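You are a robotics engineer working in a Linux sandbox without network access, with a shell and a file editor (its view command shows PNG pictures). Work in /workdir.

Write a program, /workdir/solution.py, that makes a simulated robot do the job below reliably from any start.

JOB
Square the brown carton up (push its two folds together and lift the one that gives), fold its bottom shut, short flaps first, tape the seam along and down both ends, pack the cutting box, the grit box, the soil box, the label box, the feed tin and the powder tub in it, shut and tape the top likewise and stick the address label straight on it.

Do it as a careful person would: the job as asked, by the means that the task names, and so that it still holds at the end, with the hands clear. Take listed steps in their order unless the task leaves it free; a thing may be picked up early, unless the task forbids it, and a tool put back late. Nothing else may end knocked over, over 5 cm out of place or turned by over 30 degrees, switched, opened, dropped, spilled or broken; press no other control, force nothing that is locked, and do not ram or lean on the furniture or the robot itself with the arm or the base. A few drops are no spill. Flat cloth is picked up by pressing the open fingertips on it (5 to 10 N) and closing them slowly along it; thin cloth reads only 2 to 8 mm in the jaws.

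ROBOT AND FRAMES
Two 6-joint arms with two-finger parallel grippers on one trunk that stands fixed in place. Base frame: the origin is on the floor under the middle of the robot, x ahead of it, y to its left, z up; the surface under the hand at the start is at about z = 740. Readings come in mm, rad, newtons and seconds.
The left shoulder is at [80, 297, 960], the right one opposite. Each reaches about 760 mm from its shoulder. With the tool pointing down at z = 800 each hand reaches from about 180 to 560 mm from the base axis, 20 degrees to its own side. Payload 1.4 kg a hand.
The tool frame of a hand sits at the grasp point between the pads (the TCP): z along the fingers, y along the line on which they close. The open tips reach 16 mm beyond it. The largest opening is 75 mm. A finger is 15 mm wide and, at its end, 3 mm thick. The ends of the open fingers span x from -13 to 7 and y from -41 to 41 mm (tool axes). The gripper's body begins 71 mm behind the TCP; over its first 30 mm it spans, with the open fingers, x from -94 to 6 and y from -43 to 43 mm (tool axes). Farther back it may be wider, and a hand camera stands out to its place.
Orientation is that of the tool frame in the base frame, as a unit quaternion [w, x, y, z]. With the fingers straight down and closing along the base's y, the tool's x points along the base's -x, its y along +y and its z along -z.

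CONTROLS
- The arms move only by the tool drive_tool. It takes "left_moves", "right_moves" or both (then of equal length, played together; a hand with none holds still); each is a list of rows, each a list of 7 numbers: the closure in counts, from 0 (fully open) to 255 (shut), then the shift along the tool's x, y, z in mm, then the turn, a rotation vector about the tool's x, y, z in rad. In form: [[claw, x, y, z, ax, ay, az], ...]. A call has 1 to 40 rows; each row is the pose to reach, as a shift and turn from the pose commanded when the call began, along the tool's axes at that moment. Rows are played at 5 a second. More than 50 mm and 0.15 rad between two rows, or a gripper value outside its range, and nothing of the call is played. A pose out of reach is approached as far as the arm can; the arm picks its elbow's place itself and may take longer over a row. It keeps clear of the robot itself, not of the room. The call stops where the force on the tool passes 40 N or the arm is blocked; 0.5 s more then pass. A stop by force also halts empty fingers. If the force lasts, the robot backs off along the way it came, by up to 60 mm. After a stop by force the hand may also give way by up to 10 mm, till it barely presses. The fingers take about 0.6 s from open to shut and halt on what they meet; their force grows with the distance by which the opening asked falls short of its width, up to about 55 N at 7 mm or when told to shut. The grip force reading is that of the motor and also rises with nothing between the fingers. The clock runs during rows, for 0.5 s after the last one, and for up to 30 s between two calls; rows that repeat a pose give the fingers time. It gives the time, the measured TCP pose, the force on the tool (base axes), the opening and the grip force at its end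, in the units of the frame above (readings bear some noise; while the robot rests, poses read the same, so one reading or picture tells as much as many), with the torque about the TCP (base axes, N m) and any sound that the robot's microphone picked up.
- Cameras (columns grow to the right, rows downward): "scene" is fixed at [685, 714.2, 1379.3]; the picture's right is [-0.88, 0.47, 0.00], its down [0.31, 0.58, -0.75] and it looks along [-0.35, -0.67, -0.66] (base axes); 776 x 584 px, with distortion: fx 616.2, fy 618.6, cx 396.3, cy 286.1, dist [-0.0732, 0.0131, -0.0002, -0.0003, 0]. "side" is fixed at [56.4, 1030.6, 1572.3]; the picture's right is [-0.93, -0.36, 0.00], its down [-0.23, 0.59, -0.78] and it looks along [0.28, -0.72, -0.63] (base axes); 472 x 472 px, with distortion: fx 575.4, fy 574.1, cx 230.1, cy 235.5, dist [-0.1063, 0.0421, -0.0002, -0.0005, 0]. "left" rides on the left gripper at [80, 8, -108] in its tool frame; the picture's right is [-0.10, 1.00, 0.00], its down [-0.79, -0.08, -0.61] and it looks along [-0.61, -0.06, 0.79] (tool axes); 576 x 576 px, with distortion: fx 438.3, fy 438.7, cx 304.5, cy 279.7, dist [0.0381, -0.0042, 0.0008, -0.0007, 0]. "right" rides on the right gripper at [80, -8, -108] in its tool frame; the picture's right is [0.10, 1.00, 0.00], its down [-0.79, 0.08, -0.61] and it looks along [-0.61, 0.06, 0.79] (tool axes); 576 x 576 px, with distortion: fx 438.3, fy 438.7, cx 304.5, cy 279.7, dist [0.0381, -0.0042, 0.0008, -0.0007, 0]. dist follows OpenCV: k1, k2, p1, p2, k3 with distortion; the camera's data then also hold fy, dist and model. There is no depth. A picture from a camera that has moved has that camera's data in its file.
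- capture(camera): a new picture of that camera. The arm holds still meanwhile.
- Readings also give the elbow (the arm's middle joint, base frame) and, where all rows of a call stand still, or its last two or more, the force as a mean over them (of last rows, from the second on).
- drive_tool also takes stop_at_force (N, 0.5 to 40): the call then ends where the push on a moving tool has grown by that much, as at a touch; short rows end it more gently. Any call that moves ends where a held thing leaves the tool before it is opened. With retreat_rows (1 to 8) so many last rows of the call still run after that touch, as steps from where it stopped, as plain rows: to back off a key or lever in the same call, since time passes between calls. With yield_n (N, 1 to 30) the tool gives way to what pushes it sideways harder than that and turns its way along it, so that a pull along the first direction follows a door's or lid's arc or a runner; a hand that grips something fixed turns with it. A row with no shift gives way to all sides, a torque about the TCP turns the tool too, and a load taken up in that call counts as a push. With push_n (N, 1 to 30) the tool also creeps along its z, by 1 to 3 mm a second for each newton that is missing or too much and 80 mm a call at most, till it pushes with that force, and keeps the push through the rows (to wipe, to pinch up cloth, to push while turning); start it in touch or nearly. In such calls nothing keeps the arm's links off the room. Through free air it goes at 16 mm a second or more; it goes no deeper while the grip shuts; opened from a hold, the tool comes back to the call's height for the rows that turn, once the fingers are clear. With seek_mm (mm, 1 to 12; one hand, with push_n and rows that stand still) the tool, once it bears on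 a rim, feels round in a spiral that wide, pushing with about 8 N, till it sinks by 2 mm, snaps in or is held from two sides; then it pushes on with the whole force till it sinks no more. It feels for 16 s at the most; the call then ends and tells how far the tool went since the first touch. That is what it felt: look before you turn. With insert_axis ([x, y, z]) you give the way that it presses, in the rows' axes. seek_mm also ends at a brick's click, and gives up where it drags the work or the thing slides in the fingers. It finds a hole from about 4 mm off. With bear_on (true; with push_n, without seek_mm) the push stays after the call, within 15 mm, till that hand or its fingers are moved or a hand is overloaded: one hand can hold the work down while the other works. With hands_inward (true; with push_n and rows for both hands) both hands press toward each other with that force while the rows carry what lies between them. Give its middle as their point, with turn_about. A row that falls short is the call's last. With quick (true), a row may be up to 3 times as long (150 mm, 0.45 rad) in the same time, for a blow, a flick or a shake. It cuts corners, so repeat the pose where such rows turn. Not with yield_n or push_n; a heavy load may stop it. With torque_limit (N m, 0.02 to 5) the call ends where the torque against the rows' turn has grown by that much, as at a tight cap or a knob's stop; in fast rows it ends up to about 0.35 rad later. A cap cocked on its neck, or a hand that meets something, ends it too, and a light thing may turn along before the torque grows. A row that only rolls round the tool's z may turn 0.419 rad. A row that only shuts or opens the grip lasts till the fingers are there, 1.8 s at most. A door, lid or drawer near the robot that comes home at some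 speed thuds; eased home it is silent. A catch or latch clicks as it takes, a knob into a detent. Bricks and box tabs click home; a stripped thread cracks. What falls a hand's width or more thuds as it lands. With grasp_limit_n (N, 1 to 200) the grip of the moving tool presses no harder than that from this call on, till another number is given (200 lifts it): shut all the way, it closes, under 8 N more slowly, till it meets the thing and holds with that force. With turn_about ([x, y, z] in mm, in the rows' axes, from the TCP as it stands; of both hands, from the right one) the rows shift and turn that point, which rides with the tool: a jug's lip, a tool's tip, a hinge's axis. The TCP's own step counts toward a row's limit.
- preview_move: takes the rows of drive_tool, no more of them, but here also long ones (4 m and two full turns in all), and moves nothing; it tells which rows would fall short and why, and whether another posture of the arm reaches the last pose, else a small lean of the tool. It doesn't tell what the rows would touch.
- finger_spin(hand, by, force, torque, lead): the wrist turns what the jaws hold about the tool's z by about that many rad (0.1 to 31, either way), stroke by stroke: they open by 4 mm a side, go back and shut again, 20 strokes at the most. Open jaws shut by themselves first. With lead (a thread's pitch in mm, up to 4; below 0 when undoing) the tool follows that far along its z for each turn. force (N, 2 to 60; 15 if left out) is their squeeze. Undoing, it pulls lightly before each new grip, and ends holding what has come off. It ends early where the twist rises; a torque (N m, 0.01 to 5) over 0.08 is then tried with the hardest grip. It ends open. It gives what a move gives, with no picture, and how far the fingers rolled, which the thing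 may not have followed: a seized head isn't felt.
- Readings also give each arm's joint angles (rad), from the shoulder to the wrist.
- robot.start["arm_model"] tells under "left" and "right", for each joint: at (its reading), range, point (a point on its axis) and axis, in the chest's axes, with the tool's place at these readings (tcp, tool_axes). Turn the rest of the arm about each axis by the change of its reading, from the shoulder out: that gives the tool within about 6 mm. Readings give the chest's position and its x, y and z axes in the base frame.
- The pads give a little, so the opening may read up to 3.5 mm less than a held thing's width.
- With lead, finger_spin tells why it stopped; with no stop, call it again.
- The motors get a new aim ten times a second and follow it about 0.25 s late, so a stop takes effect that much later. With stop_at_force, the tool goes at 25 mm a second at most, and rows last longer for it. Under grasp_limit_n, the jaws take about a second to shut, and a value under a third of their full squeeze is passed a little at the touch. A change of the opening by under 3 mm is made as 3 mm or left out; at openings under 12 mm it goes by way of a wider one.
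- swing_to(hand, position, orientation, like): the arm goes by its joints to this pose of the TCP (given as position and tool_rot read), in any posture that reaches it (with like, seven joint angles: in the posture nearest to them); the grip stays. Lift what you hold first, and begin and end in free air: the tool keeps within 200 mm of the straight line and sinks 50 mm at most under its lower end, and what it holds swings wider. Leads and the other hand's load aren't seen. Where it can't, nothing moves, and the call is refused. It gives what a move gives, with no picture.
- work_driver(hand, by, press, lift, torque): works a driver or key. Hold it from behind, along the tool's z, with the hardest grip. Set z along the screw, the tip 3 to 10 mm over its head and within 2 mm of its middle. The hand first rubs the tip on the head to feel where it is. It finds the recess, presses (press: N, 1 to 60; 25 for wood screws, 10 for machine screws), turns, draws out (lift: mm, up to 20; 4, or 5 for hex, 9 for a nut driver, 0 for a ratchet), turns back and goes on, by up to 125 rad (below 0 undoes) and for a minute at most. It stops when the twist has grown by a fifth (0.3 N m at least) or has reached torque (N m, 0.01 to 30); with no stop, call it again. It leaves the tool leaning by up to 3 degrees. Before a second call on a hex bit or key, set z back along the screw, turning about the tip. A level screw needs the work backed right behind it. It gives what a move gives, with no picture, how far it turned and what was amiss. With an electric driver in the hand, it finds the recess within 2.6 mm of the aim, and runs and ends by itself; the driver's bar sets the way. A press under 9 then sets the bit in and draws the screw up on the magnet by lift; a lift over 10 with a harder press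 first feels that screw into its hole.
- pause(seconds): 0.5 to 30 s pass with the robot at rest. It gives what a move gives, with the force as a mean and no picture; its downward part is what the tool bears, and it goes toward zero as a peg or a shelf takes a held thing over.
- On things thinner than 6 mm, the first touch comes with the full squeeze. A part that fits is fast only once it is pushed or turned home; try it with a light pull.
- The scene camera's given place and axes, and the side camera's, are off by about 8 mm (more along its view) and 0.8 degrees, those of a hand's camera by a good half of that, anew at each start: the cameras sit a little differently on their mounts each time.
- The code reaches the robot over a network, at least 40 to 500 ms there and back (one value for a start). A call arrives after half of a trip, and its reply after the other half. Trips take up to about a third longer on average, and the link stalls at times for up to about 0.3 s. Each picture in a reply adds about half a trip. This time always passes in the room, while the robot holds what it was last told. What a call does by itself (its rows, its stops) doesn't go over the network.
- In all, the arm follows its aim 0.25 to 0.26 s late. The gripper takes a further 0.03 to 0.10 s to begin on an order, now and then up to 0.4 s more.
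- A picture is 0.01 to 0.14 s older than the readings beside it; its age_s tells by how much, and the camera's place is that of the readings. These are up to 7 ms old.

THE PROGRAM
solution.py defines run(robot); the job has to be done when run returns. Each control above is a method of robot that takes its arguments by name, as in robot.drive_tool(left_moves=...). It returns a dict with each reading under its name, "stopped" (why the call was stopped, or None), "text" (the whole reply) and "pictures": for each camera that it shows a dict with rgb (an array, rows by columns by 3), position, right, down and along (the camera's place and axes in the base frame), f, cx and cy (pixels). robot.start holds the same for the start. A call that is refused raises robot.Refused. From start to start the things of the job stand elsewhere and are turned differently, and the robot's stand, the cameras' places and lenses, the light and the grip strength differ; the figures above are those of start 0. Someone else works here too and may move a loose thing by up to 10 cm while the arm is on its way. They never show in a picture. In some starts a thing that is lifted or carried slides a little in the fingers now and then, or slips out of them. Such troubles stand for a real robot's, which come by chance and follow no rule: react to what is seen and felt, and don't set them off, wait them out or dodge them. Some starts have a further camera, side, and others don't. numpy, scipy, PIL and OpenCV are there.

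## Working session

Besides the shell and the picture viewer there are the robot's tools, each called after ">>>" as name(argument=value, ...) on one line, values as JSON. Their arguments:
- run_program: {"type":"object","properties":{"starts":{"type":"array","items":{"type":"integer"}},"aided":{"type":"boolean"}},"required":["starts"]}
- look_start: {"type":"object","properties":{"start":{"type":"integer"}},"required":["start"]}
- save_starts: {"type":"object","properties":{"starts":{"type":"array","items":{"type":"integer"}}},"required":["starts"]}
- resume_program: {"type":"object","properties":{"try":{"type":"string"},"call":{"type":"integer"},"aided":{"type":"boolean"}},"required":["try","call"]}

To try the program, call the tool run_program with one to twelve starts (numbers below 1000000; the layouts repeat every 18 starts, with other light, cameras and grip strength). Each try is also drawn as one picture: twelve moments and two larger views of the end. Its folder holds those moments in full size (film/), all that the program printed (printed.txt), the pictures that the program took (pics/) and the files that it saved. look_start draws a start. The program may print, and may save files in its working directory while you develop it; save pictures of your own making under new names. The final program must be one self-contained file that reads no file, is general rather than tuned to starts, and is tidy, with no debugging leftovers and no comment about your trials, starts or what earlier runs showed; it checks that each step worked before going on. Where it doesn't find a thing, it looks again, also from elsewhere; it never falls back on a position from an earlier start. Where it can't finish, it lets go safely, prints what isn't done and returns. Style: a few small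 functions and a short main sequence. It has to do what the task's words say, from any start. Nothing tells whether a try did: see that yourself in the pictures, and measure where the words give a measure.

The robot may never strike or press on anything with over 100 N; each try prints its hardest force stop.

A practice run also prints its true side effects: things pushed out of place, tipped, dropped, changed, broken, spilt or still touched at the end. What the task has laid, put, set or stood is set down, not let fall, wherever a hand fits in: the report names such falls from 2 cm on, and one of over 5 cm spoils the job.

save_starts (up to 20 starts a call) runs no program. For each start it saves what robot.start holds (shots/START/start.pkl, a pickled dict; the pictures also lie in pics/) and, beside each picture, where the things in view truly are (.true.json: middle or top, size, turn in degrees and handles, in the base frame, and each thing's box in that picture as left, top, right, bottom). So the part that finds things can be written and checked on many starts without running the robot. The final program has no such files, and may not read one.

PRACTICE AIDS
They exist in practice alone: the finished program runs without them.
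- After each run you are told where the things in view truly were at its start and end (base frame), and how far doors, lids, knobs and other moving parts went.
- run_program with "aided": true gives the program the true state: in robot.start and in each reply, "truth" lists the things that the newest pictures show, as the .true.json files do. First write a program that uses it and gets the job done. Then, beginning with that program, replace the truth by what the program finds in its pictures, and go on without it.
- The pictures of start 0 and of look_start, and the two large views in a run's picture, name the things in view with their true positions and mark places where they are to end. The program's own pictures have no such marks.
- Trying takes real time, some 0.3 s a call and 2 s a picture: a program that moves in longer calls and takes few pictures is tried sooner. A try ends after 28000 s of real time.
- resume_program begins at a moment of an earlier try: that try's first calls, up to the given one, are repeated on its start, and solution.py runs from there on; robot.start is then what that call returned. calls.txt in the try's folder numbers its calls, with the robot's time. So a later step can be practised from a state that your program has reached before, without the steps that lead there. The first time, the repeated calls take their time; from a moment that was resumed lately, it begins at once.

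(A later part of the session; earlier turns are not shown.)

```bash
cd /workdir; cat src/h_shut.py src/i_tape.py
```

```text
# ---------------------------------------------------------------- folding an end shut

SHANK = A([(x, side * np.interp(d, (0, 16, 36, 51), (3, 6, 9, 15)), 16 - d) for d in range(0, 52, 4) for side in (-1, 1)
           for x in (6, np.interp(d, (0, 16, 36, 51), (-8, -17, -30, -48)))]) - TIP


def flap_stages(arm, carton, ks, k, plan, room, turns=ORIENTATIONS):
    """Stages for a fingertip on flap k while the flaps ks follow a plan of (bend, distance from the crease, force, offset)."""
    stages = []
    for bend, radius, force, offset in plan:
        now = carton.folded({j: bend + carton.flaps[j] * np.interp(bend, (45, 90), (1, 0)) * (carton.flaps[j] < 30) for j in ks})
        F = now.flap(k)
        place = apply(F, (CARD / 2, offset * np.sign(F[1, 1]), radius))
        out, _, up = np.moveaxis(ori(F).T @ turns @ SHANK.T, 1, 0)
        sunk = np.where(up < FLAP - radius + 4, -out, 0).max(1)
        frames = links(arm.hand, joints(arm.hand, placed(place, turns, TIP))[0])
        creep = 1000 * (torques(frames, place, F[:3, 0]) * torques(frames, place, F[:3, 2])) @ (1 / STIFFNESS + GIVE)
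        liking = (np.maximum(0, sunk - 5) / 2) ** 2 + (angle(turns[:, :, 2], -F[:3, 0] - .5 * Z) / 60) ** 2 + (creep / 1.2) ** 2
        stages.append((place, -(force + .01) * F[:3, 0], room + now.panels(), liking))
    return stages


def close_in(rig, paths, stages):
    """Brings shut fingertips to the start of their paths, last from outside and above."""
    for arm, path in paths.items():
        arm.width, arm.point = 0, TIP
        rig.travel(arm, moved(path[0], 15 * Z - 18 * unit(stages[arm][1][1])), stages[arm][0][2])
    rig.move({arm: path[0] for arm, path in paths.items()}, speed=60)
    rig.settle(*paths, within=2.5, tries=2)


def press_along(rig, paths, stages, steps):
    """Takes the fingertips through these of their stages, pressing harder where one falls behind."""
    extra = dict.fromkeys(paths, 0)
    for i in steps:
        forces = {arm: stages[arm][i][1] + extra[arm] * unit(stages[arm][i][1]) for arm in paths}
        rig.move(at_stage(paths, i), forces, speed=60)
        for arm in paths:
            lag = -arm.ahead @ unit(forces[arm]) - 5
            extra[arm] = np.clip(extra[arm] + .2 * lag, 0, 9)


def seam_of(carton):
    """The level direction of the seam, toward the left."""
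    return unit(carton.T[:3, 0] * (1, 1, 0)) * np.sign(carton.T[1, 0])


def upper_flaps(carton):
    """The numbers of the upper end's flaps: the short ones left and right, the long ones near and far."""
    end = 0 if carton.T[2, 2] > 0 else 4
    return ([end + k for k in ((0, 2) if carton.T[1, 0] > 0 else (2, 0))],
            [end + k for k in ((3, 1) if carton.T[0, 1] > 0 else (1, 3))])


def fold_short_flaps(rig, carton, room, bend):
    """Both hands press the short flaps in past flat and hold them there until the creases have set."""
    ks = upper_flaps(carton)[0]
    plan = [(*p, 0) for p in ((-16, 64, 0), (0, 64, 2), (20, 64, 4), (45, 64, 4.5), (70, 64, 5), (95, 62, 5), ((95 + bend) / 2, 58, 4), (bend, 54, 3.5))]
    stages = {arm: flap_stages(arm, carton, ks, k, plan, room) for arm, k in zip(rig.arms, ks)}
    paths = {}
    for arm in rig.arms * 2:
        paths[arm] = fingertip_path(rig, arm, stages[arm], partner=paths.get(rig.other(arm)))
    close_in(rig, paths, stages)
    press_along(rig, paths, stages, range(1, len(plan)))
    rig.wait(5)
    rig.move(at_stage(paths, [6, 5, 4]), dict.fromkeys(paths, 0 * Z), speed=80)
    rig.move({arm: moved(arm.aim, 70 * Z) for arm in rig.arms})
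    return carton.folded({k: bend - 50 for k in ks})


def bridge(carton):
    """The left hand laid along the far side of the seam, so that it holds both short flaps down."""
    seam = seam_of(carton)
    tip = pos(carton.T) - 74 * seam + 34 * np.cross(seam, Z) + (HEIGHT / 2 - 14) * Z
    return placed(tip, axes(-sin(51) * seam - cos(51) * Z, -Z), (6, 0, 16))


def long_flap_paths(rig, carton, room, bridged):
    """Stages and paths of the right hand on the near flap and of the left, with its jaws level and across the seam, on the far one."""
    (left, right), ks = rig.arms, upper_flaps(carton)[1]
    plan = [(*p, 30) for p in ((-16, 72, 0), (0, 72, 2), (20, 72, 5), (45, 71, 6), (68, 68, 6), (90, 64, 7))]
    turns = level_jaws(times(turn(Z, A([45, 60, 75, 90, 105, 120, 135])), seam_of(carton)), np.arange(-50, 51, 10))
    stages = {left: flap_stages(left, carton, ks, ks[1], plan, room, turns), right: flap_stages(right, carton, ks, ks[0], plan, room)}
    paths = {left: fingertip_path(rig, left, stages[left], 3, None, turns)}
    beside = [bridge(carton)] * 4 + list(paths[left][4:]) if bridged else paths[left]
    paths[right] = fingertip_path(rig, right, stages[right], partner=beside)
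    paths[left] = fingertip_path(rig, left, stages[left], 3, paths[right], turns)
    return stages, paths


def fold_long_flaps(rig, carton, room, bridged):
    """Both hands fold the long flaps; then the left spreads its fingers over the seam and holds them alone."""
    left, right = rig.arms
    left.width = right.width = 0
    stages, paths = long_flap_paths(rig, carton, room, bridged)
    if bridged:
        over = bridge(carton)
        close_in(rig, {right: paths[right]}, stages)
        rig.travel(left, moved(over, 70 * Z), room + carton.panels())
        rig.settle(left, within=2, tries=2)
        rig.move({left: over}, {left: -3 * Z}, speed=50)
        press_along(rig, {right: paths[right]}, stages, (1, 2, 3))
        rig.move({left: moved(over, 110 * Z)}, {left: 0 * Z})
        close_in(rig, {left: paths[left]}, stages)
        press_along(rig, {left: paths[left]}, stages, (1, 2, 3))
    else:
        close_in(rig, paths, stages)
        press_along(rig, paths, stages, (1, 2, 3))
    press_along(rig, paths, stages, (4, 5))
    seam = seam_of(carton)
    across = np.cross(seam, Z) * np.sign((pos(left.aim) - pos(right.aim)) @ np.cross(seam, Z))
    rig.move({left: left.aim, right: [right.aim] + [moved(right.aim, -70 * seam)] * 2},
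             {left: -10 * Z, right: [-5 * Z, -5 * Z - 3 * seam, -10 * Z]}, speed=60)
    closing = left.aim[:3, 1] * np.sign(left.aim[:3, 1] @ across)
    width = 48 / (closing @ across)
    over = moved(left.aim, -width / 2 * closing)
    rig.move({left: [left.aim, over, over]}, {left: [-4 * Z, -4 * Z - 3 * across, -16 * Z]}, speed=40, widths={left: [0, width, width]})
    rig.move({right: [right.aim, moved(right.aim, 30 * Z - 40 * right.aim[:3, 2])]}, {right: 0 * Z})
    return carton.folded({k: 90 for pair in upper_flaps(carton) for k in pair})


# ---------------------------------------------------------------- the tape gun
# Its frame lies in its middle: x from the handle toward the roller, y toward the roll and the blade, z along the roller.

ROLLER, ROLLER_AT, HANDLE = 12., A([141.5, -50.5, 0]), 23.
GUN_WEIGHT, GUN_BALANCE = 4.7, A([26.5, -2.5, 0])
GUN_BALLS = A([(141.5, -50.5, z, 13) for z in (-17, 17)] + [(39.5 + 28 * cos(a), 7.5 + 28 * sin(a), 0, 33) for a in range(0, 360, 60)]
              + [(106.5, -38.5, 0, 28)] + [(x, -17.5, 0, 18) for x in (-88, -114, -140)])
TAPING_GRIP = pose((-45.5, -17.5, -2), turn(Y, -10) @ axes(-Z, X))
SHIFTING_GRIPS = pose((-63.5, -17.5, -2), turn(Y, np.arange(0, -50, -8)) @ DOWN)


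def take_gun(rig, scene, grip):
    arm = rig.right
    if not any(grasp(rig, scene, arm, GUN, grip, HANDLE, 200) for _ in range(4)):
        raise Failed('the tape gun cannot be taken')
    arm.load = list(np.c_[apply(inv(grip), GUN_BALLS[:, :3]), GUN_BALLS[:, 3]])
    arm.weight, arm.centre = GUN_WEIGHT, apply(inv(grip), GUN_BALANCE)
    scene.home = scene.things[GUN].T if scene.home is None else scene.home
    rig.move({arm: moved(arm.aim, 25 * Z)}, speed=60)


def leave_gun(rig, scene, place):
    arm, at = rig.right, place @ rig.right.hold
    arm.point = np.zeros(3)
    rig.travel(arm, moved(at, 25 * Z), scene.boxes(GUN), speed=130)
    rig.move({arm: moved(at, 3 * Z)}, speed=60)
    arm.weight, arm.load = 0, []
    rig.move({arm: moved(at, -Z)}, speed=30, rest=2)
    rig.grip(arm, 60)
    rig.move({arm: moved(at, -60 * at[:3, 2])})
    scene.things[GUN].T = place


def handy_place(rig, scene, zone):
    """A place outside the zone where the gun lies so that the hand can take it for taping."""
    gun, room = scene.things[GUN], scene.room(GUN)
    places = flat_pose(A(list(itertools.product(range(300, 561, 20), range(-580, -379, 20), range(10, 81, 5))), float), gun.T[2, 3])
    free = (clearance(apply(places[:, None], GUN_BALLS[:, :3]), room + zone, table=False) - GUN_BALLS[:, 3]).min(1)
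    cost = (np.maximum(0, 20 - free) / 6) ** 2 + norm(pos(places) - pos(gun.T)) / 60 + apart(ori(places), ori(gun.T)) / 50
    cost += (np.maximum(0, 45 - scene.on_table(apply(places, pos(TAPING_GRIP)))) / 8) ** 2
    for grip in (TAPING_GRIP, SHIFTING_GRIPS[2]):
        cost += rig.strain(rig.right, places @ grip, room, width=60, partner=False, point=np.zeros(3))
    note('cost', 'handy', cost.min())  # DEV
    return places[cost.argmin()]


def shift_gun(rig, scene, place):
    for _ in range(3):
        poses = moved(A([scene.things[GUN].T, place])[:, None] @ SHIFTING_GRIPS, A([0, 55])[:, None, None, None] * Z)
        costs = reach_costs(rig, rig.right, poses, scene.boxes(GUN), 60).max((0, 1)) + np.arange(len(SHIFTING_GRIPS)) / 3
        note('cost', 'gun', costs.min(), costs.argmin())  # DEV
        take_gun(rig, scene, SHIFTING_GRIPS[costs.argmin()])
        leave_gun(rig, scene, place)
        now = see_thing(rig, scene, GUN).T
        if norm(pos(now) - pos(place)) < 20 and apart(ori(now), ori(place)) < 10:
            return
    raise Failed('the tape gun does not come to its place')


END, TOP, PRESS = LENGTH / 2 + CARD + ROLLER, HEIGHT / 2 + CARD / 2, 6.


def roller_path(carton, plan):
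    """Hand poses and forces for a plan of (roller's place along the seam, its height over the top, gun's slope, press along, press down)."""
    way, (run, rise, slope, along, down) = seam_of(carton), A(plan, float).T[..., None]
    places = pos(carton.T) + run * way + (TOP + ROLLER + rise) * Z
    return pose(places, axes(np.cross(Z, way), -cos(slope) * way - sin(slope) * Z)) @ pose(-ROLLER_AT) @ TAPING_GRIP, along * way - down * Z


def tape_seam(rig, carton, room):
    """Rolls tape up the right end, along the seam and down the left end, while the left hand steadies the carton."""
    left, right = rig.arms
    way, boxes = seam_of(carton), room + carton.panels()
    far, top = np.cross(way, Z), pos(carton.T) + TOP * Z

    def roll(*plan):
        for T, force in zip(*roller_path(carton, plan)):
            rig.move({right: T}, {right: force}, speed=45)

    right.point = apply(inv(TAPING_GRIP), ROLLER_AT)
    slope = min((36, 42, 48), key=lambda b: b / 10 + rig.strain(right, roller_path(carton, [(END, -57, b, 0, 0)])[0], room, partner=False)[0])
    rig.travel(right, roller_path(carton, [(-END - 20, -57, 84, 0, 0)])[0][0], boxes)
    rig.settle(right, within=2, tries=2)
    roll((-END - 2, -57, 84, 0, 0), (-END, -57, 84, PRESS, 0), (-END, -24, 84, PRESS, 0))
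    note('wall', right.ahead @ way)  # DEV
    carton = carton.but(T=moved(carton.T, right.ahead @ way * way))
    roll((-END - 4, -24, 82, 0, 0), (-END - 3, 5, 80, 0, 0), (-END + 28, 4, 78, 0, 0), (-END + 28, 0, 78, 0, PRESS), (-40, 0, 65, 0, PRESS))
    passing = roller_path(carton, [(-40, 0, 65, 0, 0), (30, 0, slope + 10, 0, 0), (80, 0, slope, 0, 0), (END, 4, slope, 0, 0), (END + 12, -57, slope, 0, 0)])[0]
    stages = [(top + 45 * way + 52 * far, -15 * Z, boxes, pointing(-Z, 35))] * len(passing)
    aside = fingertip_path(rig, left, stages, 1000, passing)[0]
    rig.move({left: [left.aim, moved(left.aim, 20 * Z)]}, {left: 0 * Z})
    left.width = 0
    rig.travel(left, moved(aside, 20 * Z), boxes)
    rig.move({left: [aside, aside]}, {left: [0 * Z, -16 * Z]}, speed=60)
    roll((30, 0, slope + 10, 0, PRESS), (80, 0, slope, 0, PRESS), (END - 26, 0, slope, 0, PRESS))
    roll((END - 26, 4, slope, 0, 0), (END + 6, 5, slope, 0, 0), (END + 6, -26, slope, 0, 0), (END, -26, slope, -PRESS, 0), (END, -57, slope, -PRESS, 0))
    note('wall', right.ahead @ way, right.ahead[2])  # DEV
    roll((END + 12, -57, slope, 0, 0))
    rig.move({left: [left.aim, moved(left.aim, 30 * Z + 60 * far)]}, {left: 0 * Z})
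    roll((END + 20, -40, 60, 0, 0), (END + 20, 60, 65, 0, 0))


def taped(shots, carton):
    """Whether tape is seen on both sides of the seam, all along it and down both ends."""
    way = seam_of(carton)
    spots = [(run * way + TOP * Z, Z) for run in range(-105, 106, 42)] + [(side * (END - ROLLER) * way + (TOP - 25) * Z, side * way) for side in (-1, 1)]
    best = np.zeros((len(spots), 2))
    for i, (spot, out) in enumerate(spots):
        points = pos(carton.T) + spot + np.outer((-8, 8), np.cross(way, Z))
        for shot in shots:
            if angle(pos(shot.T) - points[0], out) < 75:
                best[i] = np.maximum(best[i], ndimage.map_coordinates(colour_map(shot, 'tape'), shot.project(points).T[::-1], order=1))
    note('tape', best, carton, shots)  # DEV
    return best.min() > .4


def fold_in(rig, scene):
    """Folds the short flaps of the upper end."""
    bring(rig, scene, 30)
    see_carton(rig, scene, [fold_short_flaps(rig, scene.carton, scene.room(), 122 if scene.packed else 150)], flaps=20)


def seal(rig, scene):
    """Folds the long flaps of the upper end and tapes them."""
    bridged = bool(scene.packed) and scene.carton.flaps[upper_flaps(scene.carton)[1]].max() < 20
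    carton = see_carton(rig, scene, [fold_long_flaps(rig, scene.carton, scene.room(), bridged)], [rig.right], shift=40)
    take_gun(rig, scene, TAPING_GRIP)
    tape_seam(rig, carton, scene.room(GUN))
    park(rig, rig.left, scene.boxes(GUN))
    leave_gun(rig, scene, scene.things[GUN].T)
    carton = see_carton(rig, scene)
    right_end = pos(carton.T) - LENGTH / 2 * seam_of(carton)
    shots = scene.shots + [look(rig, rig.right, right_end, 300, scene.boxes(), 120)]
    seek(rig, scene, 'tape', pos(carton.T), lambda shots: taped(shots, carton), shots)
```

```bash
cd /workdir; cat src/e_see.py; cat /tmp/src_ctx11/g_turn.py | sed -n '/def turn_over/,$p'
```

```text
# ---------------------------------------------------------------- finding things by the outlines of their colours

# Hue, and the range of saturation over which a pixel comes to count as this colour.
TINTS = {'card': (-55, .06, .3), 'tape': (-54, .42, .56), 'gun': (-146, .1, .4), 'soil box': (-46, .25, .65), 'feed tin': (-79, .2, .7),
         'powder tub': (19, .1, .4), 'label box': (139, .1, .35), 'cutting box': (-124, .1, .45)}


@functools.lru_cache(32)
def shades(shot):
    """Each pixel's hue, saturation and brightness, freed of the camera's colour cast, and whether it is hidden."""
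    logs = np.log(cv2.GaussianBlur(shot.rgb, (0, 0), .7).astype(np.float32) + 8)
    tint = logs[..., ::2] - logs[..., 1:2]
    for radius in (.3, .2):
        some = tint[::4, ::4].reshape(-1, 2)
        tint -= np.median(some[norm(some) <= max(radius, np.percentile(norm(some), 5))], axis=0)
    return (*np.float16([heading(tint), norm(tint), logs.mean(2) - 5]), shot.clear() == 0)


@functools.lru_cache(56)
def colour_map(shot, colour):
    """How much each pixel is of a colour, from 0 to 1; for white and grey, its brightness."""
    hue, chroma, light = np.float32(shades(shot)[:3])
    if colour in TINTS:
        middle, low, high = TINTS[colour]
        return np.clip((chroma - low) / (high - low), 0, 1) * np.clip(2 - np.abs(hue - middle) / 11, 0, 1)
    return (light - chroma) / .6 if colour == 'white' else np.where(chroma < .25, light / .6, np.nan)


def outline(colour, T, size, count=3):
    """Points round a rectangle or, for one size, a disc in the xy plane of T, and their outward directions."""
    if len(size) == 1:
        outs = times(turn(Z, np.arange(0, 360, 90 / count)), X)
        points = outs * size[0] / 2
    else:
        outs = np.repeat([X, Y, -X, -Y], count, 0)
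        points = (outs + np.tile(np.linspace(-.8, .8, count), 4)[:, None] * np.cross(Z, outs)) * (*size, 0) / 2
    back = ori(T).swapaxes(-1, -2)
    return colour, points @ back + pos(T)[..., None, :], outs @ back


def contrast(shots, outlines, gap):
    """For each of a batch of models the sum of the colour steps across its outlines, and how many were in view."""
    total = seen = 0
    for colour, points, outs, *only in outlines:
        pairs = np.stack([points - gap * outs, points + gap * outs]).astype(np.float32)
        for shot in only or shots:
            sharp = colour_map(shot, colour)
            soft = cv2.GaussianBlur(sharp, (0, 0), np.clip(.35 * gap * shot.K[0, 0] / norm(points[0, 0] - pos(shot.T)), .5, 8))
            soft[shades(shot)[3]] = np.nan
            pixels = shot.project(pairs).reshape(2 * len(points), -1, 2)
            inner, outer = cv2.remap(soft, pixels, None, cv2.INTER_LINEAR, borderValue=np.nan).reshape(pairs.shape[:-1])
            total, seen = total + np.nansum(np.clip(inner - outer, -1, 1), 1), seen + np.isfinite(inner - outer).sum(1)
    return total, seen


def fit(shots, model, guess, spread, step, gaps=(12, 7, 4, 2.5, 1.6), doubt=np.inf):
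    """The numbers within `spread` of a guess for which a model's outlines fit best, and the mean colour step there.

    `step` is the change of each number that moves the outlines by about 1 mm.
    """
    random, guess, spread, step = np.random.default_rng(0), A(guess, float), A(spread, float), A(step, float)
    count = int(np.clip(np.prod(1 + 1.6 * spread / (gaps[0] * step)), 300, 15000))
    tries = np.vstack([guess, guess + spread * random.uniform(-1, 1, (count, len(guess)))])
    for gap in np.repeat(gaps, 2):
        total, seen = np.hstack([contrast(shots, model(some), gap) for some in np.array_split(tries, len(tries) // 3000 + 1)])
        score = total - ((tries - guess) / doubt) ** 2 @ np.ones(len(guess))
        order, leaders = np.argsort(-score), []
        while len(order) and len(leaders) < gap:
            kin = norm((tries[order] - tries[order[0]]) / step) < 2.5 * gap
            leaders.append(tries[order[kin][:4]].mean(0))
            order = order[~kin]
        best = score.argmax()
        tries = np.repeat(leaders, 400 // len(leaders), 0)
        tries = np.vstack([leaders, tries + .45 * gap * step * (spread > 0) * random.normal(size=tries.shape)])
    return tries[0], total[best] / (seen[best] + 10)


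def flat_pose(numbers, height):
    """Level frames from rows of x, y and heading."""
    return pose(numbers[..., :3] * (1, 1, 0) + height * Z, turn(Z, numbers[..., 2]))


GUN, FEEDER = 'tape gun', 'label feeder'
SIZES = {'powder tub': (43, 43, 40), 'label box': (90, 34, 24), 'feed tin': (51, 51, 38), 'soil box': (90, 54, 40),
         'cutting box': (105, 44, 40), 'grit box': (85, 52, 38), GUN: (307, 125, 58), FEEDER: (142, 120, 75)}
LABEL, LABEL_AT = A([114., 76]), pose((-14, 0, 37.5))


def thing(name, T):
    return Record(name=name, **vars(box(T, SIZES[name])))


def thing_outlines(name, T):
    length, width, height = SIZES[name]
    top = moved(T, height / 2 * Z)
    if name == FEEDER:
        return [outline('white', T @ LABEL_AT, LABEL, 4)]
    if name == GUN:
        roll, handle = T @ pose((37.5, 7.5, 22)), T @ pose((-88.5, -17.5, 0))
        return [outline('gun', roll, (73,)), outline('card', roll, (106,))] + [outline('gun', moved(handle, up * Z), (126, 22), 5) for up in (-13, 13)]
    if length == width:
        return [outline(name, moved(top, -down * Z), (length,)) for down in (0, 10)]
    if name not in TINTS:
        return [outline('grey', top, (length - 8, .78 * width))]
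    return [outline('white', top, (length - 8, .78 * width))] + [outline(name, moved(top, -down * Z), (length, width)) for down in (0, height)]


def fit_thing(shots, name, guess, spread):
    """The thing as it is seen on the table, given how far its x, y and heading may be from a guess; None if it is not seen."""
    length, width, height = SIZES[name]
    numbers, quality = fit(shots, lambda n: thing_outlines(name, flat_pose(n, TABLE + height / 2)),
                           guess, A(spread) * (1, 1, length > width), (1, 1, 140 / length))
    note('thing', name, numbers, quality, shots)  # DEV
    return thing(name, flat_pose(numbers, TABLE + height / 2)) if quality > (.1 if name == GUN else .16) else None


def refit(shots, item):
    guess = (*pos(item.T)[:2], heading(item.T[:3, 0]))
    return fit_thing(shots, item.name, guess, (115, 115, 45 if item.name in (GUN, FEEDER) else 90))


def carton_edges(carton):
    """Points on the edges of the carton's panels, and their outward directions."""
    parts = [outline('card', b.T @ pose(R=axes(X, Y)), 2 * b.half[1:], 4)[1:] for b in carton.panels()]
    return [np.concatenate(part, -2) for part in zip(*parts)]


def border(shot, carton):
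    """Which of the carton's edge points lie on its border in a picture, and the directions straight across the border there."""
    points, outs = carton_edges(carton)
    normals, covered = np.repeat([b.T[:3, 0] for b in carton.panels()], 16, 0), np.zeros(shot.rgb.shape[:2], np.uint8)
    across = unit(np.cross(np.cross(normals, outs), points - pos(shot.T)))
    across *= np.sign((across * outs).sum(1, keepdims=True))
    for b in carton.panels():
        corners = shot.project(apply(b.T, A(list(itertools.product((-1, 1), repeat=3))) * b.half))
        cv2.fillConvexPoly(covered, cv2.convexHull(np.int32(corners.clip(-5000, 5000))), 1)
    free = ndimage.map_coordinates(covered, shot.project(points + 5 * across).T[::-1], order=0) == 0
    return free, across[free], np.abs((across * normals).sum(1, keepdims=True))[free] * across[free] * CARD / 2


def resting(carton):
    """The carton raised or lowered on to the table."""
    lowest = np.min([b.T[..., 2, 3] - np.abs(b.T[..., 2, :3]) @ b.half for b in carton.panels()], axis=0)
    return carton.but(T=moved(carton.T, (TABLE - lowest)[..., None] * Z))


def fit_carton(shots, cartons, shift=110, swing=30, corner=5, flaps=0):
    """The carton as it is seen, given the states it may be in and how far its place, heading, corner and flaps may differ; or None."""
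    def attempt(carton):
        def varied(n):
            T = pose(n[..., :3] * (1, 1, 0), turn(Z, n[..., 2]) @ ori(carton.T))
            return resting(Carton(T, np.maximum(2, n[..., 3]), n[..., 4:]))

        def model(n):
            points = carton_edges(varied(n))[0]
            return [('card', points[:, free] + skin, across, shot) for shot, (free, across, skin) in zip(shots, borders)]
        upper = (np.arange(8) < 4) == (carton.T[2, 2] > 0)
        numbers, shape = np.r_[pos(carton.T)[:2], 0, carton.corner, carton.flaps], np.r_[corner * (carton.corner > 2), flaps * upper]
        for spread, gaps in ((np.r_[shift, shift, swing, 0 * shape], (18, 10)), (np.r_[5 + corner, 5 + corner, 4, shape], (9, 6)),
                             (np.r_[4, 4, 2, shape / 3], (5, 3.5)), (np.r_[2, 2, 1, shape / 6], (3, 2))):
            borders = [border(shot, varied(numbers)) for shot in shots]
            numbers = fit(shots, model, numbers, spread, np.r_[1, 1, .45, .5, [.8] * 8], gaps, np.r_[[np.inf] * 3, shape + 1])[0]
        total, seen = contrast(shots, model(numbers[None]), 4)
        return varied(numbers), total[0] / (seen[0] + 10)
    found, quality = max(map(attempt, cartons), key=lambda result: result[1])
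    note('carton', found, cartons[0], quality, shots)  # DEV
    return found if quality > .42 else None


def find_board(points):
    """The sloping board, from the features that lie above the other things."""
    high = points[(points[:, 2] > TABLE + 50) & (points[:, 0] > 450)]
    back = high[:, 0] - (high[:, 2] - 873) * np.tan(np.radians(28))
    on = np.abs(back - np.median(back)) < 20
    if on.sum() < 10:
        raise Failed('the board is not seen')
    slope, at = np.polyfit(high[on, 1], back[on], 1)
    low, top = high[on, 1].min(), high[on, 1].max()
    face = pose((at + slope * (low + top) / 2, (low + top) / 2, 873), turn(Z, -np.degrees(slope)) @ turn(Y, 28.))
    return box(face @ pose(30 * X), (60, max(430, 840 - (top - low)), 304))


class Scene:
    """Where the things are, as last seen."""

    def __init__(self, board):
        self.board, self.things, self.packed, self.carton = board, {}, [], None
        self.shots = []         # the newest pictures
        self.spot = None        # where the carton is to stand
        self.home = None        # where the tape gun belongs

    def room(self, *but):
        return [self.board] + [item for name, item in self.things.items() if name not in but]

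    def boxes(self, *but):
        return self.room(*but) + (self.carton.panels() if self.carton else [])

    def on_table(self, points):
        """How far points lie inside the part of the table that the things' first places show to be there."""
        return np.minimum(points[..., 0] - self.near, self.left - points[..., 1])


def seek(rig, scene, what, target, finder, shots=(), arms=None, distance=480):
    """Looks at a place, and again from elsewhere, until the finder sees its thing in the pictures."""
    found, shots = shots and finder(shots), list(shots)
    scene.shots = shots
    for bearing in (45, -10, 80):
        if found:
            return found
        for arm in rig.arms if arms is None else arms:
            shots.append(look(rig, arm, target, distance, scene.boxes(), -bearing * arm.side))
        shots += [rig.shoot(name) for name in rig.fixed]
        found = finder(shots)
    if not found:
        raise Failed(f'the {what} is not seen')
    return found


def see_thing(rig, scene, name):
    item = scene.things[name]
    arm = rig.left if item.T[1, 3] > -60 else rig.right
    scene.things[name] = seek(rig, scene, name, pos(item.T), lambda shots: refit(shots, item), arms=[arm], distance=360)
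    return scene.things[name]


def see_carton(rig, scene, expected=None, arms=None, **doubts):
    """Finds the carton anew; the first of the expected states is the likely one."""
    expected = expected or [scene.carton]
    scene.carton = expected[0]
    scene.carton = seek(rig, scene, 'carton', pos(scene.carton.T), lambda shots: fit_carton(shots, expected, **doubts), arms=arms)
    return scene.carton


def find_things(rig):
    """Calibrates the arms and cameras and finds everything on the table."""
    shots = survey(rig)
    scene = Scene(find_board(calibrate(rig, shots)))
    for arm in rig.arms:
        arm.aim = arm.T
    regions = {GUN: ((470, -420, 5), (170, 170, 35)), FEEDER: ((690, -260, 0), (180, 200, 40))}
    for name in SIZES:
        guess, spread = regions.get(name, ((480, 200, 0), (320, 300, 90)))
        scene.things[name] = seek(rig, scene, name, A([*guess[:2], TABLE]), lambda s: fit_thing(s, name, guess, spread), shots)
    flat = lying(A([430, 90, TABLE + CARD]), -Y, 2.)
    scene.carton = seek(rig, scene, 'carton', pos(flat.T), lambda s: fit_carton(s, [flat], 190, 35), shots)
    points = np.vstack([apply(item.T, rim(item.half)) for item in scene.things.values()])
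    scene.near, scene.left = min(points[:, 0].min(), scene.carton.T[0, 3] - 120), points[:, 1].max()
    return scene
def turn_over(rig, carton, place, room):
    """Holds the carton off its middle, so that it swings on its side as it is lifted, and rolls it on over its bottom edge."""
    plan = A([(0, -66, 108, 0), (.2, -50, 150, 0), (.5, -30, 196, 0), (.5, -26, 167, 3), (.5, 20, 173, 3), (.6, 90, 158, 2), (.8, 85, 120, 0), (1, 66, 80, 0)])
    frames = between(level_frame(carton), place, plan[:, 0])
    paths, ways = end_paths(rig, frames @ pose(plan[:, 1:2] * X + (TABLE + plan[:, 2:3]) * Z), room)
    forces = {arm: 14 * way - plan[:, 3:] * Z for arm, way in ways.items()}
    squeeze(rig, paths, ways, room + carton.panels())
    for i in range(1, len(plan)):
        rig.move(at_stage(paths, i), at_stage(forces, i), speed=50)
    let_go(rig, paths, ways)
    return resting(carton.but(T=place @ pose(R=turn(Y, 180.)) @ inv(frames[0]) @ carton.T))


def stand_up(rig, carton, place, room):
    """Pinches the upper flap at its left edge, with the right hand as a stop across from it, and stands the tube on end."""
    left, right = rig.arms
    stages = somersault(carton, place, 90)
    k = 1 if carton.T[2, 1] > 0 else 3
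    F = carton.flap(k)
    side = np.sign(F[1, 1])
    choices = A(list(itertools.product((50, 58, 66), range(-20, 21, 10), (0, 6, 12))), float)
    tilts = np.r_[1, np.linspace(1, 0, len(stages) - 2), 0]
    paths = A([c.flap(k) @ pose(side * (LENGTH / 2 - 11) * Y + choices[:, :1] * Z, turn(X, side * choices[:, 1])
                                @ turn(Z, -side * tilt * choices[:, 2]) @ axes(-side * Y, -Z)) for c, tilt in zip(stages, tilts)])
    costs = A([rig.strain(left, T, room, width=26, partner=False, point=np.zeros(3)) for T in (*paths, paths[0] @ pose(-35 * Z))])
    best = (costs.max(0) + norm((choices - (66, 0, 0)) / (16, 20, 9)) ** 2).argmin()
    path, way = paths[:, best], -side * F[:3, 1]
    note('cost', 'pinch', costs[:, best].max())  # DEV
    edge = apply(F, (-10, -side * (LENGTH / 2 + 2), 55))
    stop = fingertip_path(rig, right, [(edge, 0 * Z, room + carton.panels(), pointing(-Z, 20))])[0]
    left.width, left.point, right.width, right.point = 26, np.zeros(3), 0, TIP
    rig.travel(right, moved(stop, 18 * way), room + carton.panels())
    rig.travel(left, moved(path[0], -45 * way), room + carton.panels())
    rig.move({left: moved(path[0], -38 * way), right: moved(stop, 4 * way)}, speed=40)
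    rig.settle(left, right, within=1.5, tries=2)
    rig.move({left: path[0], right: stop}, {left: 5 * way, right: -5 * way}, speed=35)
    rig.grip(left, 0)
    rig.move({left: path[0], right: moved(stop, 50 * way + 20 * Z)}, {left: 0 * Z, right: 0 * Z})
    park(rig, right, room + carton.panels())
    left.weight, left.centre = 1.3, apply(inv(path[0]), pos(carton.T))
    for i in range(1, len(stages) - 1):
        rig.move({left: path[i]}, speed=100)
    left.weight = 0
    rig.move({left: path[-1]}, speed=40, rest=2)
    rig.grip(left, 26)
    rig.move({left: moved(path[-1], -45 * path[-1][:3, 2])}, speed=60)
    return resting(stages[-1])


def bring(rig, scene, place, within):
    """Slides the standing carton until it is near enough to a place."""
    for _ in range(3):
        now = level_frame(scene.carton)
        if norm(pos(now) - pos(place)) < within and apart(ori(now), ori(place)) < within / 3:
            return
        see_carton(rig, scene, [slide(rig, scene.carton, place, scene.room())], shift=60)


def stand_on_end(rig, scene):
    see_carton(rig, scene, [stand_up(rig, scene.carton, scene.spot, scene.room())], corner=8, flaps=15)


def turn_upright(rig, scene):
    see_carton(rig, scene, [turn_over(rig, scene.carton, scene.spot, scene.room())], flaps=25)
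```

```bash
cd /workdir; cat src/d_calib.py | sed -n '1,210p'
```

```text
# ---------------------------------------------------------------- cameras, and what they tell about the arms' errors

def nudge(x):
    return pose(x[..., :3], rot(x[..., 3:6]))


class Shot:
    """A picture, freed of distortion, with the place of its camera."""

    def __init__(self, rig, name, picture):
        self.name, self.error = name, rig.errors[name]
        self.K = A([[picture['f'], 0, picture['cx']], [0, picture.get('fy', picture['f']), picture['cy']], [0, 0, 1]])
        maps = cv2.initUndistortRectifyMap(self.K, A(picture.get('dist', [0] * 5), float), None, self.K, picture['rgb'].shape[1::-1], cv2.CV_32F)
        self.rgb = cv2.remap(picture['rgb'], *maps, cv2.INTER_CUBIC, borderMode=cv2.BORDER_REPLICATE)
        self.seat = pose(picture['position'], np.column_stack([picture[k] for k in ('right', 'down', 'along')]))
        if name in HANDS:
            arm = getattr(rig, name)
            self.q, self.seat, self.opening = arm.bent, inv(arm.read) @ self.seat, arm.opening
            arm.seat = self.seat
        self.T = self.place(self.error)

    def place(self, error):
        if self.name not in HANDS:
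            return self.seat @ nudge(error)
        return moved(links(self.name, self.q + error[..., :6])[-1], error[..., 6:9]) @ nudge(error[..., 9:]) @ self.seat

    def rays(self, pixels):
        return np.c_[pixels, np.ones(len(pixels))] @ inv(self.K).T

    def project(self, points):
        """Pixels of points; those behind the camera come out far beyond the picture."""
        M = (self.K @ inv(self.T)[:3]).astype(points.dtype)
        local = (points.reshape(-1, 3) @ M[:, :3].T + M[:, 3]).reshape(points.shape)
        return local[..., :2] / np.maximum(local[..., 2:], 1)

    def clear(self):
        """Where the picture is not covered by the camera's own hand."""
        mask = np.full(self.rgb.shape[:2], 255, np.uint8)
        if self.name in HANDS:
            mask[450:] = 0
            for side in (-1, 1):
                finger = A([(x, side * (self.opening / 2 + y), z) for z, back, thick in FINGER for x in (back, 6) for y in (0, thick)])
                cv2.fillConvexPoly(mask, cv2.convexHull(self.project(apply(self.T @ inv(self.seat), finger)).astype(np.int32)), 0)
        return ndimage.minimum_filter(mask, 25)


def find_features(shots):
    sift = cv2.SIFT_create(1500, contrastThreshold=.02)
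    for s in shots:
        points, looks = sift.detectAndCompute(cv2.cvtColor(s.rgb, cv2.COLOR_RGB2GRAY), s.clear())
        s.spots, s.looks = s.rays(A([p.pt for p in points]) - .25), np.sqrt(looks / looks.sum(1, keepdims=True))


def cross_rays(origins, ways, groups):
    """For each group of rays the point nearest to them all."""
    across = EYE - unit(ways)[:, :, None] * unit(ways)[:, None]
    left, right = np.zeros((groups.max() + 1, 3, 3)), np.zeros((groups.max() + 1, 3))
    np.add.at(left, groups, across)
    np.add.at(right, groups, times(across, origins))
    return times(inv(left + 1e-7 * EYE), right)


def look_alikes(s, t):
    gaps = np.sqrt(np.maximum(2 - 2 * s.looks @ t.looks.T, 0))
    best, two = gaps.argmin(1), np.partition(gaps, 1, axis=1)
    mine = np.flatnonzero((gaps.argmin(0)[best] == np.arange(len(best))) & (two[:, 0] < np.minimum(.8 * two[:, 1], .5)))
    return mine, best[mine]


def tracks(shots, matches, tolerance):
    """Features seen in three or more shots, as arrays of shot, feature and ray."""
    firsts, pairs = np.cumsum([0] + [len(s.spots) for s in shots]), []
    for (i, j), (a, b) in matches.items():
        if len(a) < 8:
            continue
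        s, t = shots[i], shots[j]
        ways = np.vstack([s.spots[a] @ ori(s.T).T, t.spots[b] @ ori(t.T).T])
        origins, groups = np.repeat([pos(s.T), pos(t.T)], len(a), 0), np.tile(np.arange(len(a)), 2)
        points = cross_rays(origins, ways, groups)
        good = (angle(points[groups] - origins, ways).reshape(2, -1).max(0) < tolerance)
        good &= (points[:, 2] > 600) & (points[:, 0] > 150) & (np.abs(points).max(1) < 1300)
        a, b = a[good], b[good]
        if tolerance > 1:
            agreed = cv2.findEssentialMat(s.spots[a, :2], t.spots[b, :2], EYE, cv2.RANSAC, .999, .002)[1] if len(a) > 14 else None
            if agreed is None or agreed.sum() < 15:
                continue
            a, b = a[agreed[:, 0] > 0], b[agreed[:, 0] > 0]
        pairs.append(np.c_[firsts[i] + a, firsts[j] + b])
    if not pairs:
        raise Failed('the cameras find nothing to go by')
    pairs = np.vstack(pairs)
    graph = sparse.coo_matrix((np.ones(len(pairs)), pairs.T), shape=(firsts[-1],) * 2)
    group, shot = sparse.csgraph.connected_components(graph, directed=False)[1], np.repeat(np.arange(len(shots)), np.diff(firsts))
    sizes = np.bincount(group)
    good = ((sizes >= 3) & (np.bincount(np.unique(np.c_[group, shot], axis=0)[:, 0]) == sizes))[group]
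    return shot[good], np.unique(group[good], return_inverse=True)[1], np.vstack([s.spots for s in shots])[good]


ARM_DOUBT = np.r_[np.radians([1.5, 1.5, 1.5, 3, 3, 3]), [7] * 3, [3.5] * 3, [.007] * 3]
DOUBT = np.r_[ARM_DOUBT, ARM_DOUBT, np.tile([10] * 3 + [.014] * 3, 2)]
SLOTS = {'left': slice(0, 15), 'right': slice(15, 30), 'scene': slice(30, 36), 'side': slice(36, 42)}


LEVELS = TABLE + A([0, 12, 24, 38, 40, 75])     # the table, the flat carton, the boxes' tops, the label
LEVEL_DOUBT = A([1.5, 3, 1.2, 1.2, 1.2, 1.5])


def levels_of(points):
    """For each feature the known level surface that it lies on, and how sure that is."""
    tilts = A(list(itertools.product(np.arange(-.036, .037, .004), np.arange(-.018, .019, .003), np.arange(-18, 19))))
    heights = np.c_[points[:, :2] - (450, 100), np.ones(len(points))]
    near = np.exp(-((np.arange(700, 860)[:, None] + .5 - LEVELS) / (LEVEL_DOUBT + .8)) ** 2 / 2) / (LEVEL_DOUBT + .8)
    crowd = spatial.KDTree(points).query_ball_point(points, 30, return_length=True)
    level, fits, weights = near.argmax(1), near.max(1), crowd ** -.5

    def bins(tilt):
        return np.clip(points[:, 2] + heights @ tilt - 700, 0, 159).astype(int)
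    best = bins(tilts[(A([fits[bins(t)] @ weights for t in tilts]) * np.exp(-norm(tilts / (.09, .04, 45)) ** 2)).argmax()])
    return LEVELS[level[best]], (fits[best] > .15) / LEVEL_DOUBT[level[best]] ** 2 * weights


def adjust(shots, errors, seen, scales, level=False):
    """Bundle adjustment of the arms' and cameras' errors, with some slack for each shot."""
    shot, spot, rays = seen
    count, places = len(shots), A([s.T for s in shots])
    points = cross_rays(pos(places)[shot], times(ori(places)[shot], rays), spot)
    stiff = np.r_[DOUBT, np.concatenate([np.repeat([.8, .002] if s.name in HANDS else [.05, 1e-4], 3) for s in shots])] ** -2.
    chain = np.hstack([np.zeros((6 * count, 42)), np.eye(6 * count)])
    heights, sure = levels_of(points) if level else (0, 0)
    for scale in scales:
        slack = []
        for i, s in enumerate(shots):
            due, near = s.place(s.error), s.place(s.error + 1e-4 * np.eye(len(s.error)))
            chain[6 * i:6 * i + 6, SLOTS[s.name]] = np.c_[pos(near) - pos(due), rotvec(ori(near) @ ori(due).T)].T / 1e-4
            slack += [pos(places[i]) - pos(due), rotvec(ori(places[i]) @ ori(due).T)]
        back, arms = ori(places)[shot].swapaxes(1, 2), points[spot] - pos(places)[shot]
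        local = times(back, arms)
        depth = np.maximum(local[:, 2:], 20)
        miss = 440 * (rays - local / depth)[:, :2]
        by_point = 440 / depth[..., None] * (back[:, :2] - (local / depth)[:, :2, None] * back[:, 2:])
        by_shot = np.concatenate([-by_point, by_point @ skew(arms)], 2)
        weight = (1 / (1 + (miss ** 2).sum(1) / scale ** 2) / max(.7, scale / 3) ** 2)[:, None, None]
        shot_side, point_side = by_shot.swapaxes(1, 2) * weight, by_point.swapaxes(1, 2) * weight
        U, u, V, v = np.zeros((count, 6, 6)), np.zeros((count, 6)), np.zeros((len(points), 3, 3)), np.zeros(points.shape)
        for total, index, part in ((U, shot, shot_side @ by_shot), (u, shot, times(shot_side, miss)),
                                   (V, spot, point_side @ by_point), (v, spot, times(point_side, miss))):
            np.add.at(total, index, part)
        V[:, 2, 2] += sure
        v[:, 2] += sure * (heights - points[:, 2])
        V, W = inv(V + 1e-4 * EYE), np.zeros((count, len(points), 6, 3))
        W[shot, spot] = shot_side @ by_point
        WV, W = (M.swapaxes(1, 2).reshape(6 * count, -1) for M in (W @ V, W))
        step = np.linalg.solve(chain.T @ (sparse.block_diag(U).toarray() - WV @ W.T) @ chain + np.diag(stiff),
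                               chain.T @ (u.ravel() - WV @ v.ravel()) - stiff * np.concatenate([errors, *slack]))
        errors += step[:42]
        shifts = (chain @ step).reshape(-1, 6)
        points += times(V, v - (W.T @ shifts.ravel()).reshape(-1, 3))
        places = pose(pos(places) + shifts[:, :3], rot(shifts[:, 3:]) @ ori(places))
    for s, T in zip(shots, places):
        s.T = T
    sound = norm(miss) < 1
    return points[(np.bincount(spot[sound], minlength=len(points)) >= 3) & (V[:, 2, 2] < 2)]


def calibrate(rig, shots):
    find_features(shots)
    matches = {(i, j): look_alikes(shots[i], shots[j]) for i, j in itertools.combinations(range(len(shots)), 2)}
    adjust(shots, rig.error, tracks(shots, matches, 5), (30, 15, 8, 4, 2, 1, 1))
    seen = tracks(shots, matches, .2)
    adjust(shots, rig.error, seen, (4, 2, 1, .7))
    return adjust(shots, rig.error, seen, (4, 2, 1, .7, .7), level=True)


SURVEY = {'left': ((6, 23, 97, 75, -13, -91), (22, 34, 98, 74, -58, -88), (24, -2, 149, 24, -59, -93),
                   (-17, -24, 123, 72, 18, -103), (-56, 16, 105, 31, 1, -69), (-39, 48, 53, 75, 20, 36),
                   (-15, 16, 92, 70, -17, 80), (29, -18, 114, 69, -12, 79), (-23, -21, 156, -3, 28, 92),
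                   (-41, 6, 137, 14, 57, 106), (-63, -3, 133, 56, 57, 101), (-52, 31, 103, 64, 53, 66)),
          'right': ((52, -22, 134, 38, -3, 85), (0, -9, 147, 3, 34, 82), (-29, 14, 134, 39, 68, 83),
                    (-22, 26, 86, 73, 1, 79), (33, 14, 118, 65, -50, -74), (64, 3, 134, 14, -46, -72),
                    (59, 15, 122, -5, -25, -106), (47, 43, 78, 65, -62, -56), (41, 28, 68, 66, 15, -91),
                    (49, 41, 44, 75, -16, -51), (21, 32, 88, 60, 47, 36), (43, 27, 78, 64, -20, 86))}


def park(rig, arm, boxes):
    rig.travel(arm, links(arm.hand, np.radians([12 * arm.side, -35, 112, 70, 0, 0]))[-1], boxes, speed=260)


def survey(rig):
    """Pictures of the table from all cameras, with the hands in many postures well above it."""
    unknown, shots = [box(pose((450, 0, 790)), (900, 1600, 140)), box(pose((780, 0, 900)), (400, 1600, 400))], []
    park(rig, rig.left, unknown)
    for arm in (rig.right, rig.left):
        for q in np.radians(SURVEY[arm.hand]):
            rig.travel(arm, links(arm.hand, q)[-1], unknown, speed=260, rest=1)
            shots.append(rig.shoot(arm.hand))
        park(rig, arm, unknown)
    return shots + [rig.shoot(name) for name in rig.fixed]


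def look(rig, arm, target, distance, boxes, bearing):
    """A picture of the target from a hand's camera, taken as nearly as may be along the bearing."""
    ways = A(list(itertools.product(range(-120, 121, 15), range(35, 86, 10), range(0, 360, 15))), float)
    ways = ways[np.abs(ways[:, 0] - bearing) <= 75]
    R = turn(Z, ways[:, 0]) @ turn(Y, ways[:, 1]) @ axes(X, -Y) @ turn(Z, ways[:, 2])
    poses = pose(target - distance * R[:, :, 2], R @ turn(X, -14.)) @ inv(arm.seat)
    cost = 3 * rig.strain(arm, poses, boxes, point=3 * BEYOND) + norm((ways[:, :2] - (bearing, 55)) / (25, 15)) ** 2
    rig.travel(arm, poses[(cost + apart(ori(poses), ori(arm.aim)) / 90).argmin()], boxes, speed=260, rest=1)
    return rig.shoot(arm.hand)
```

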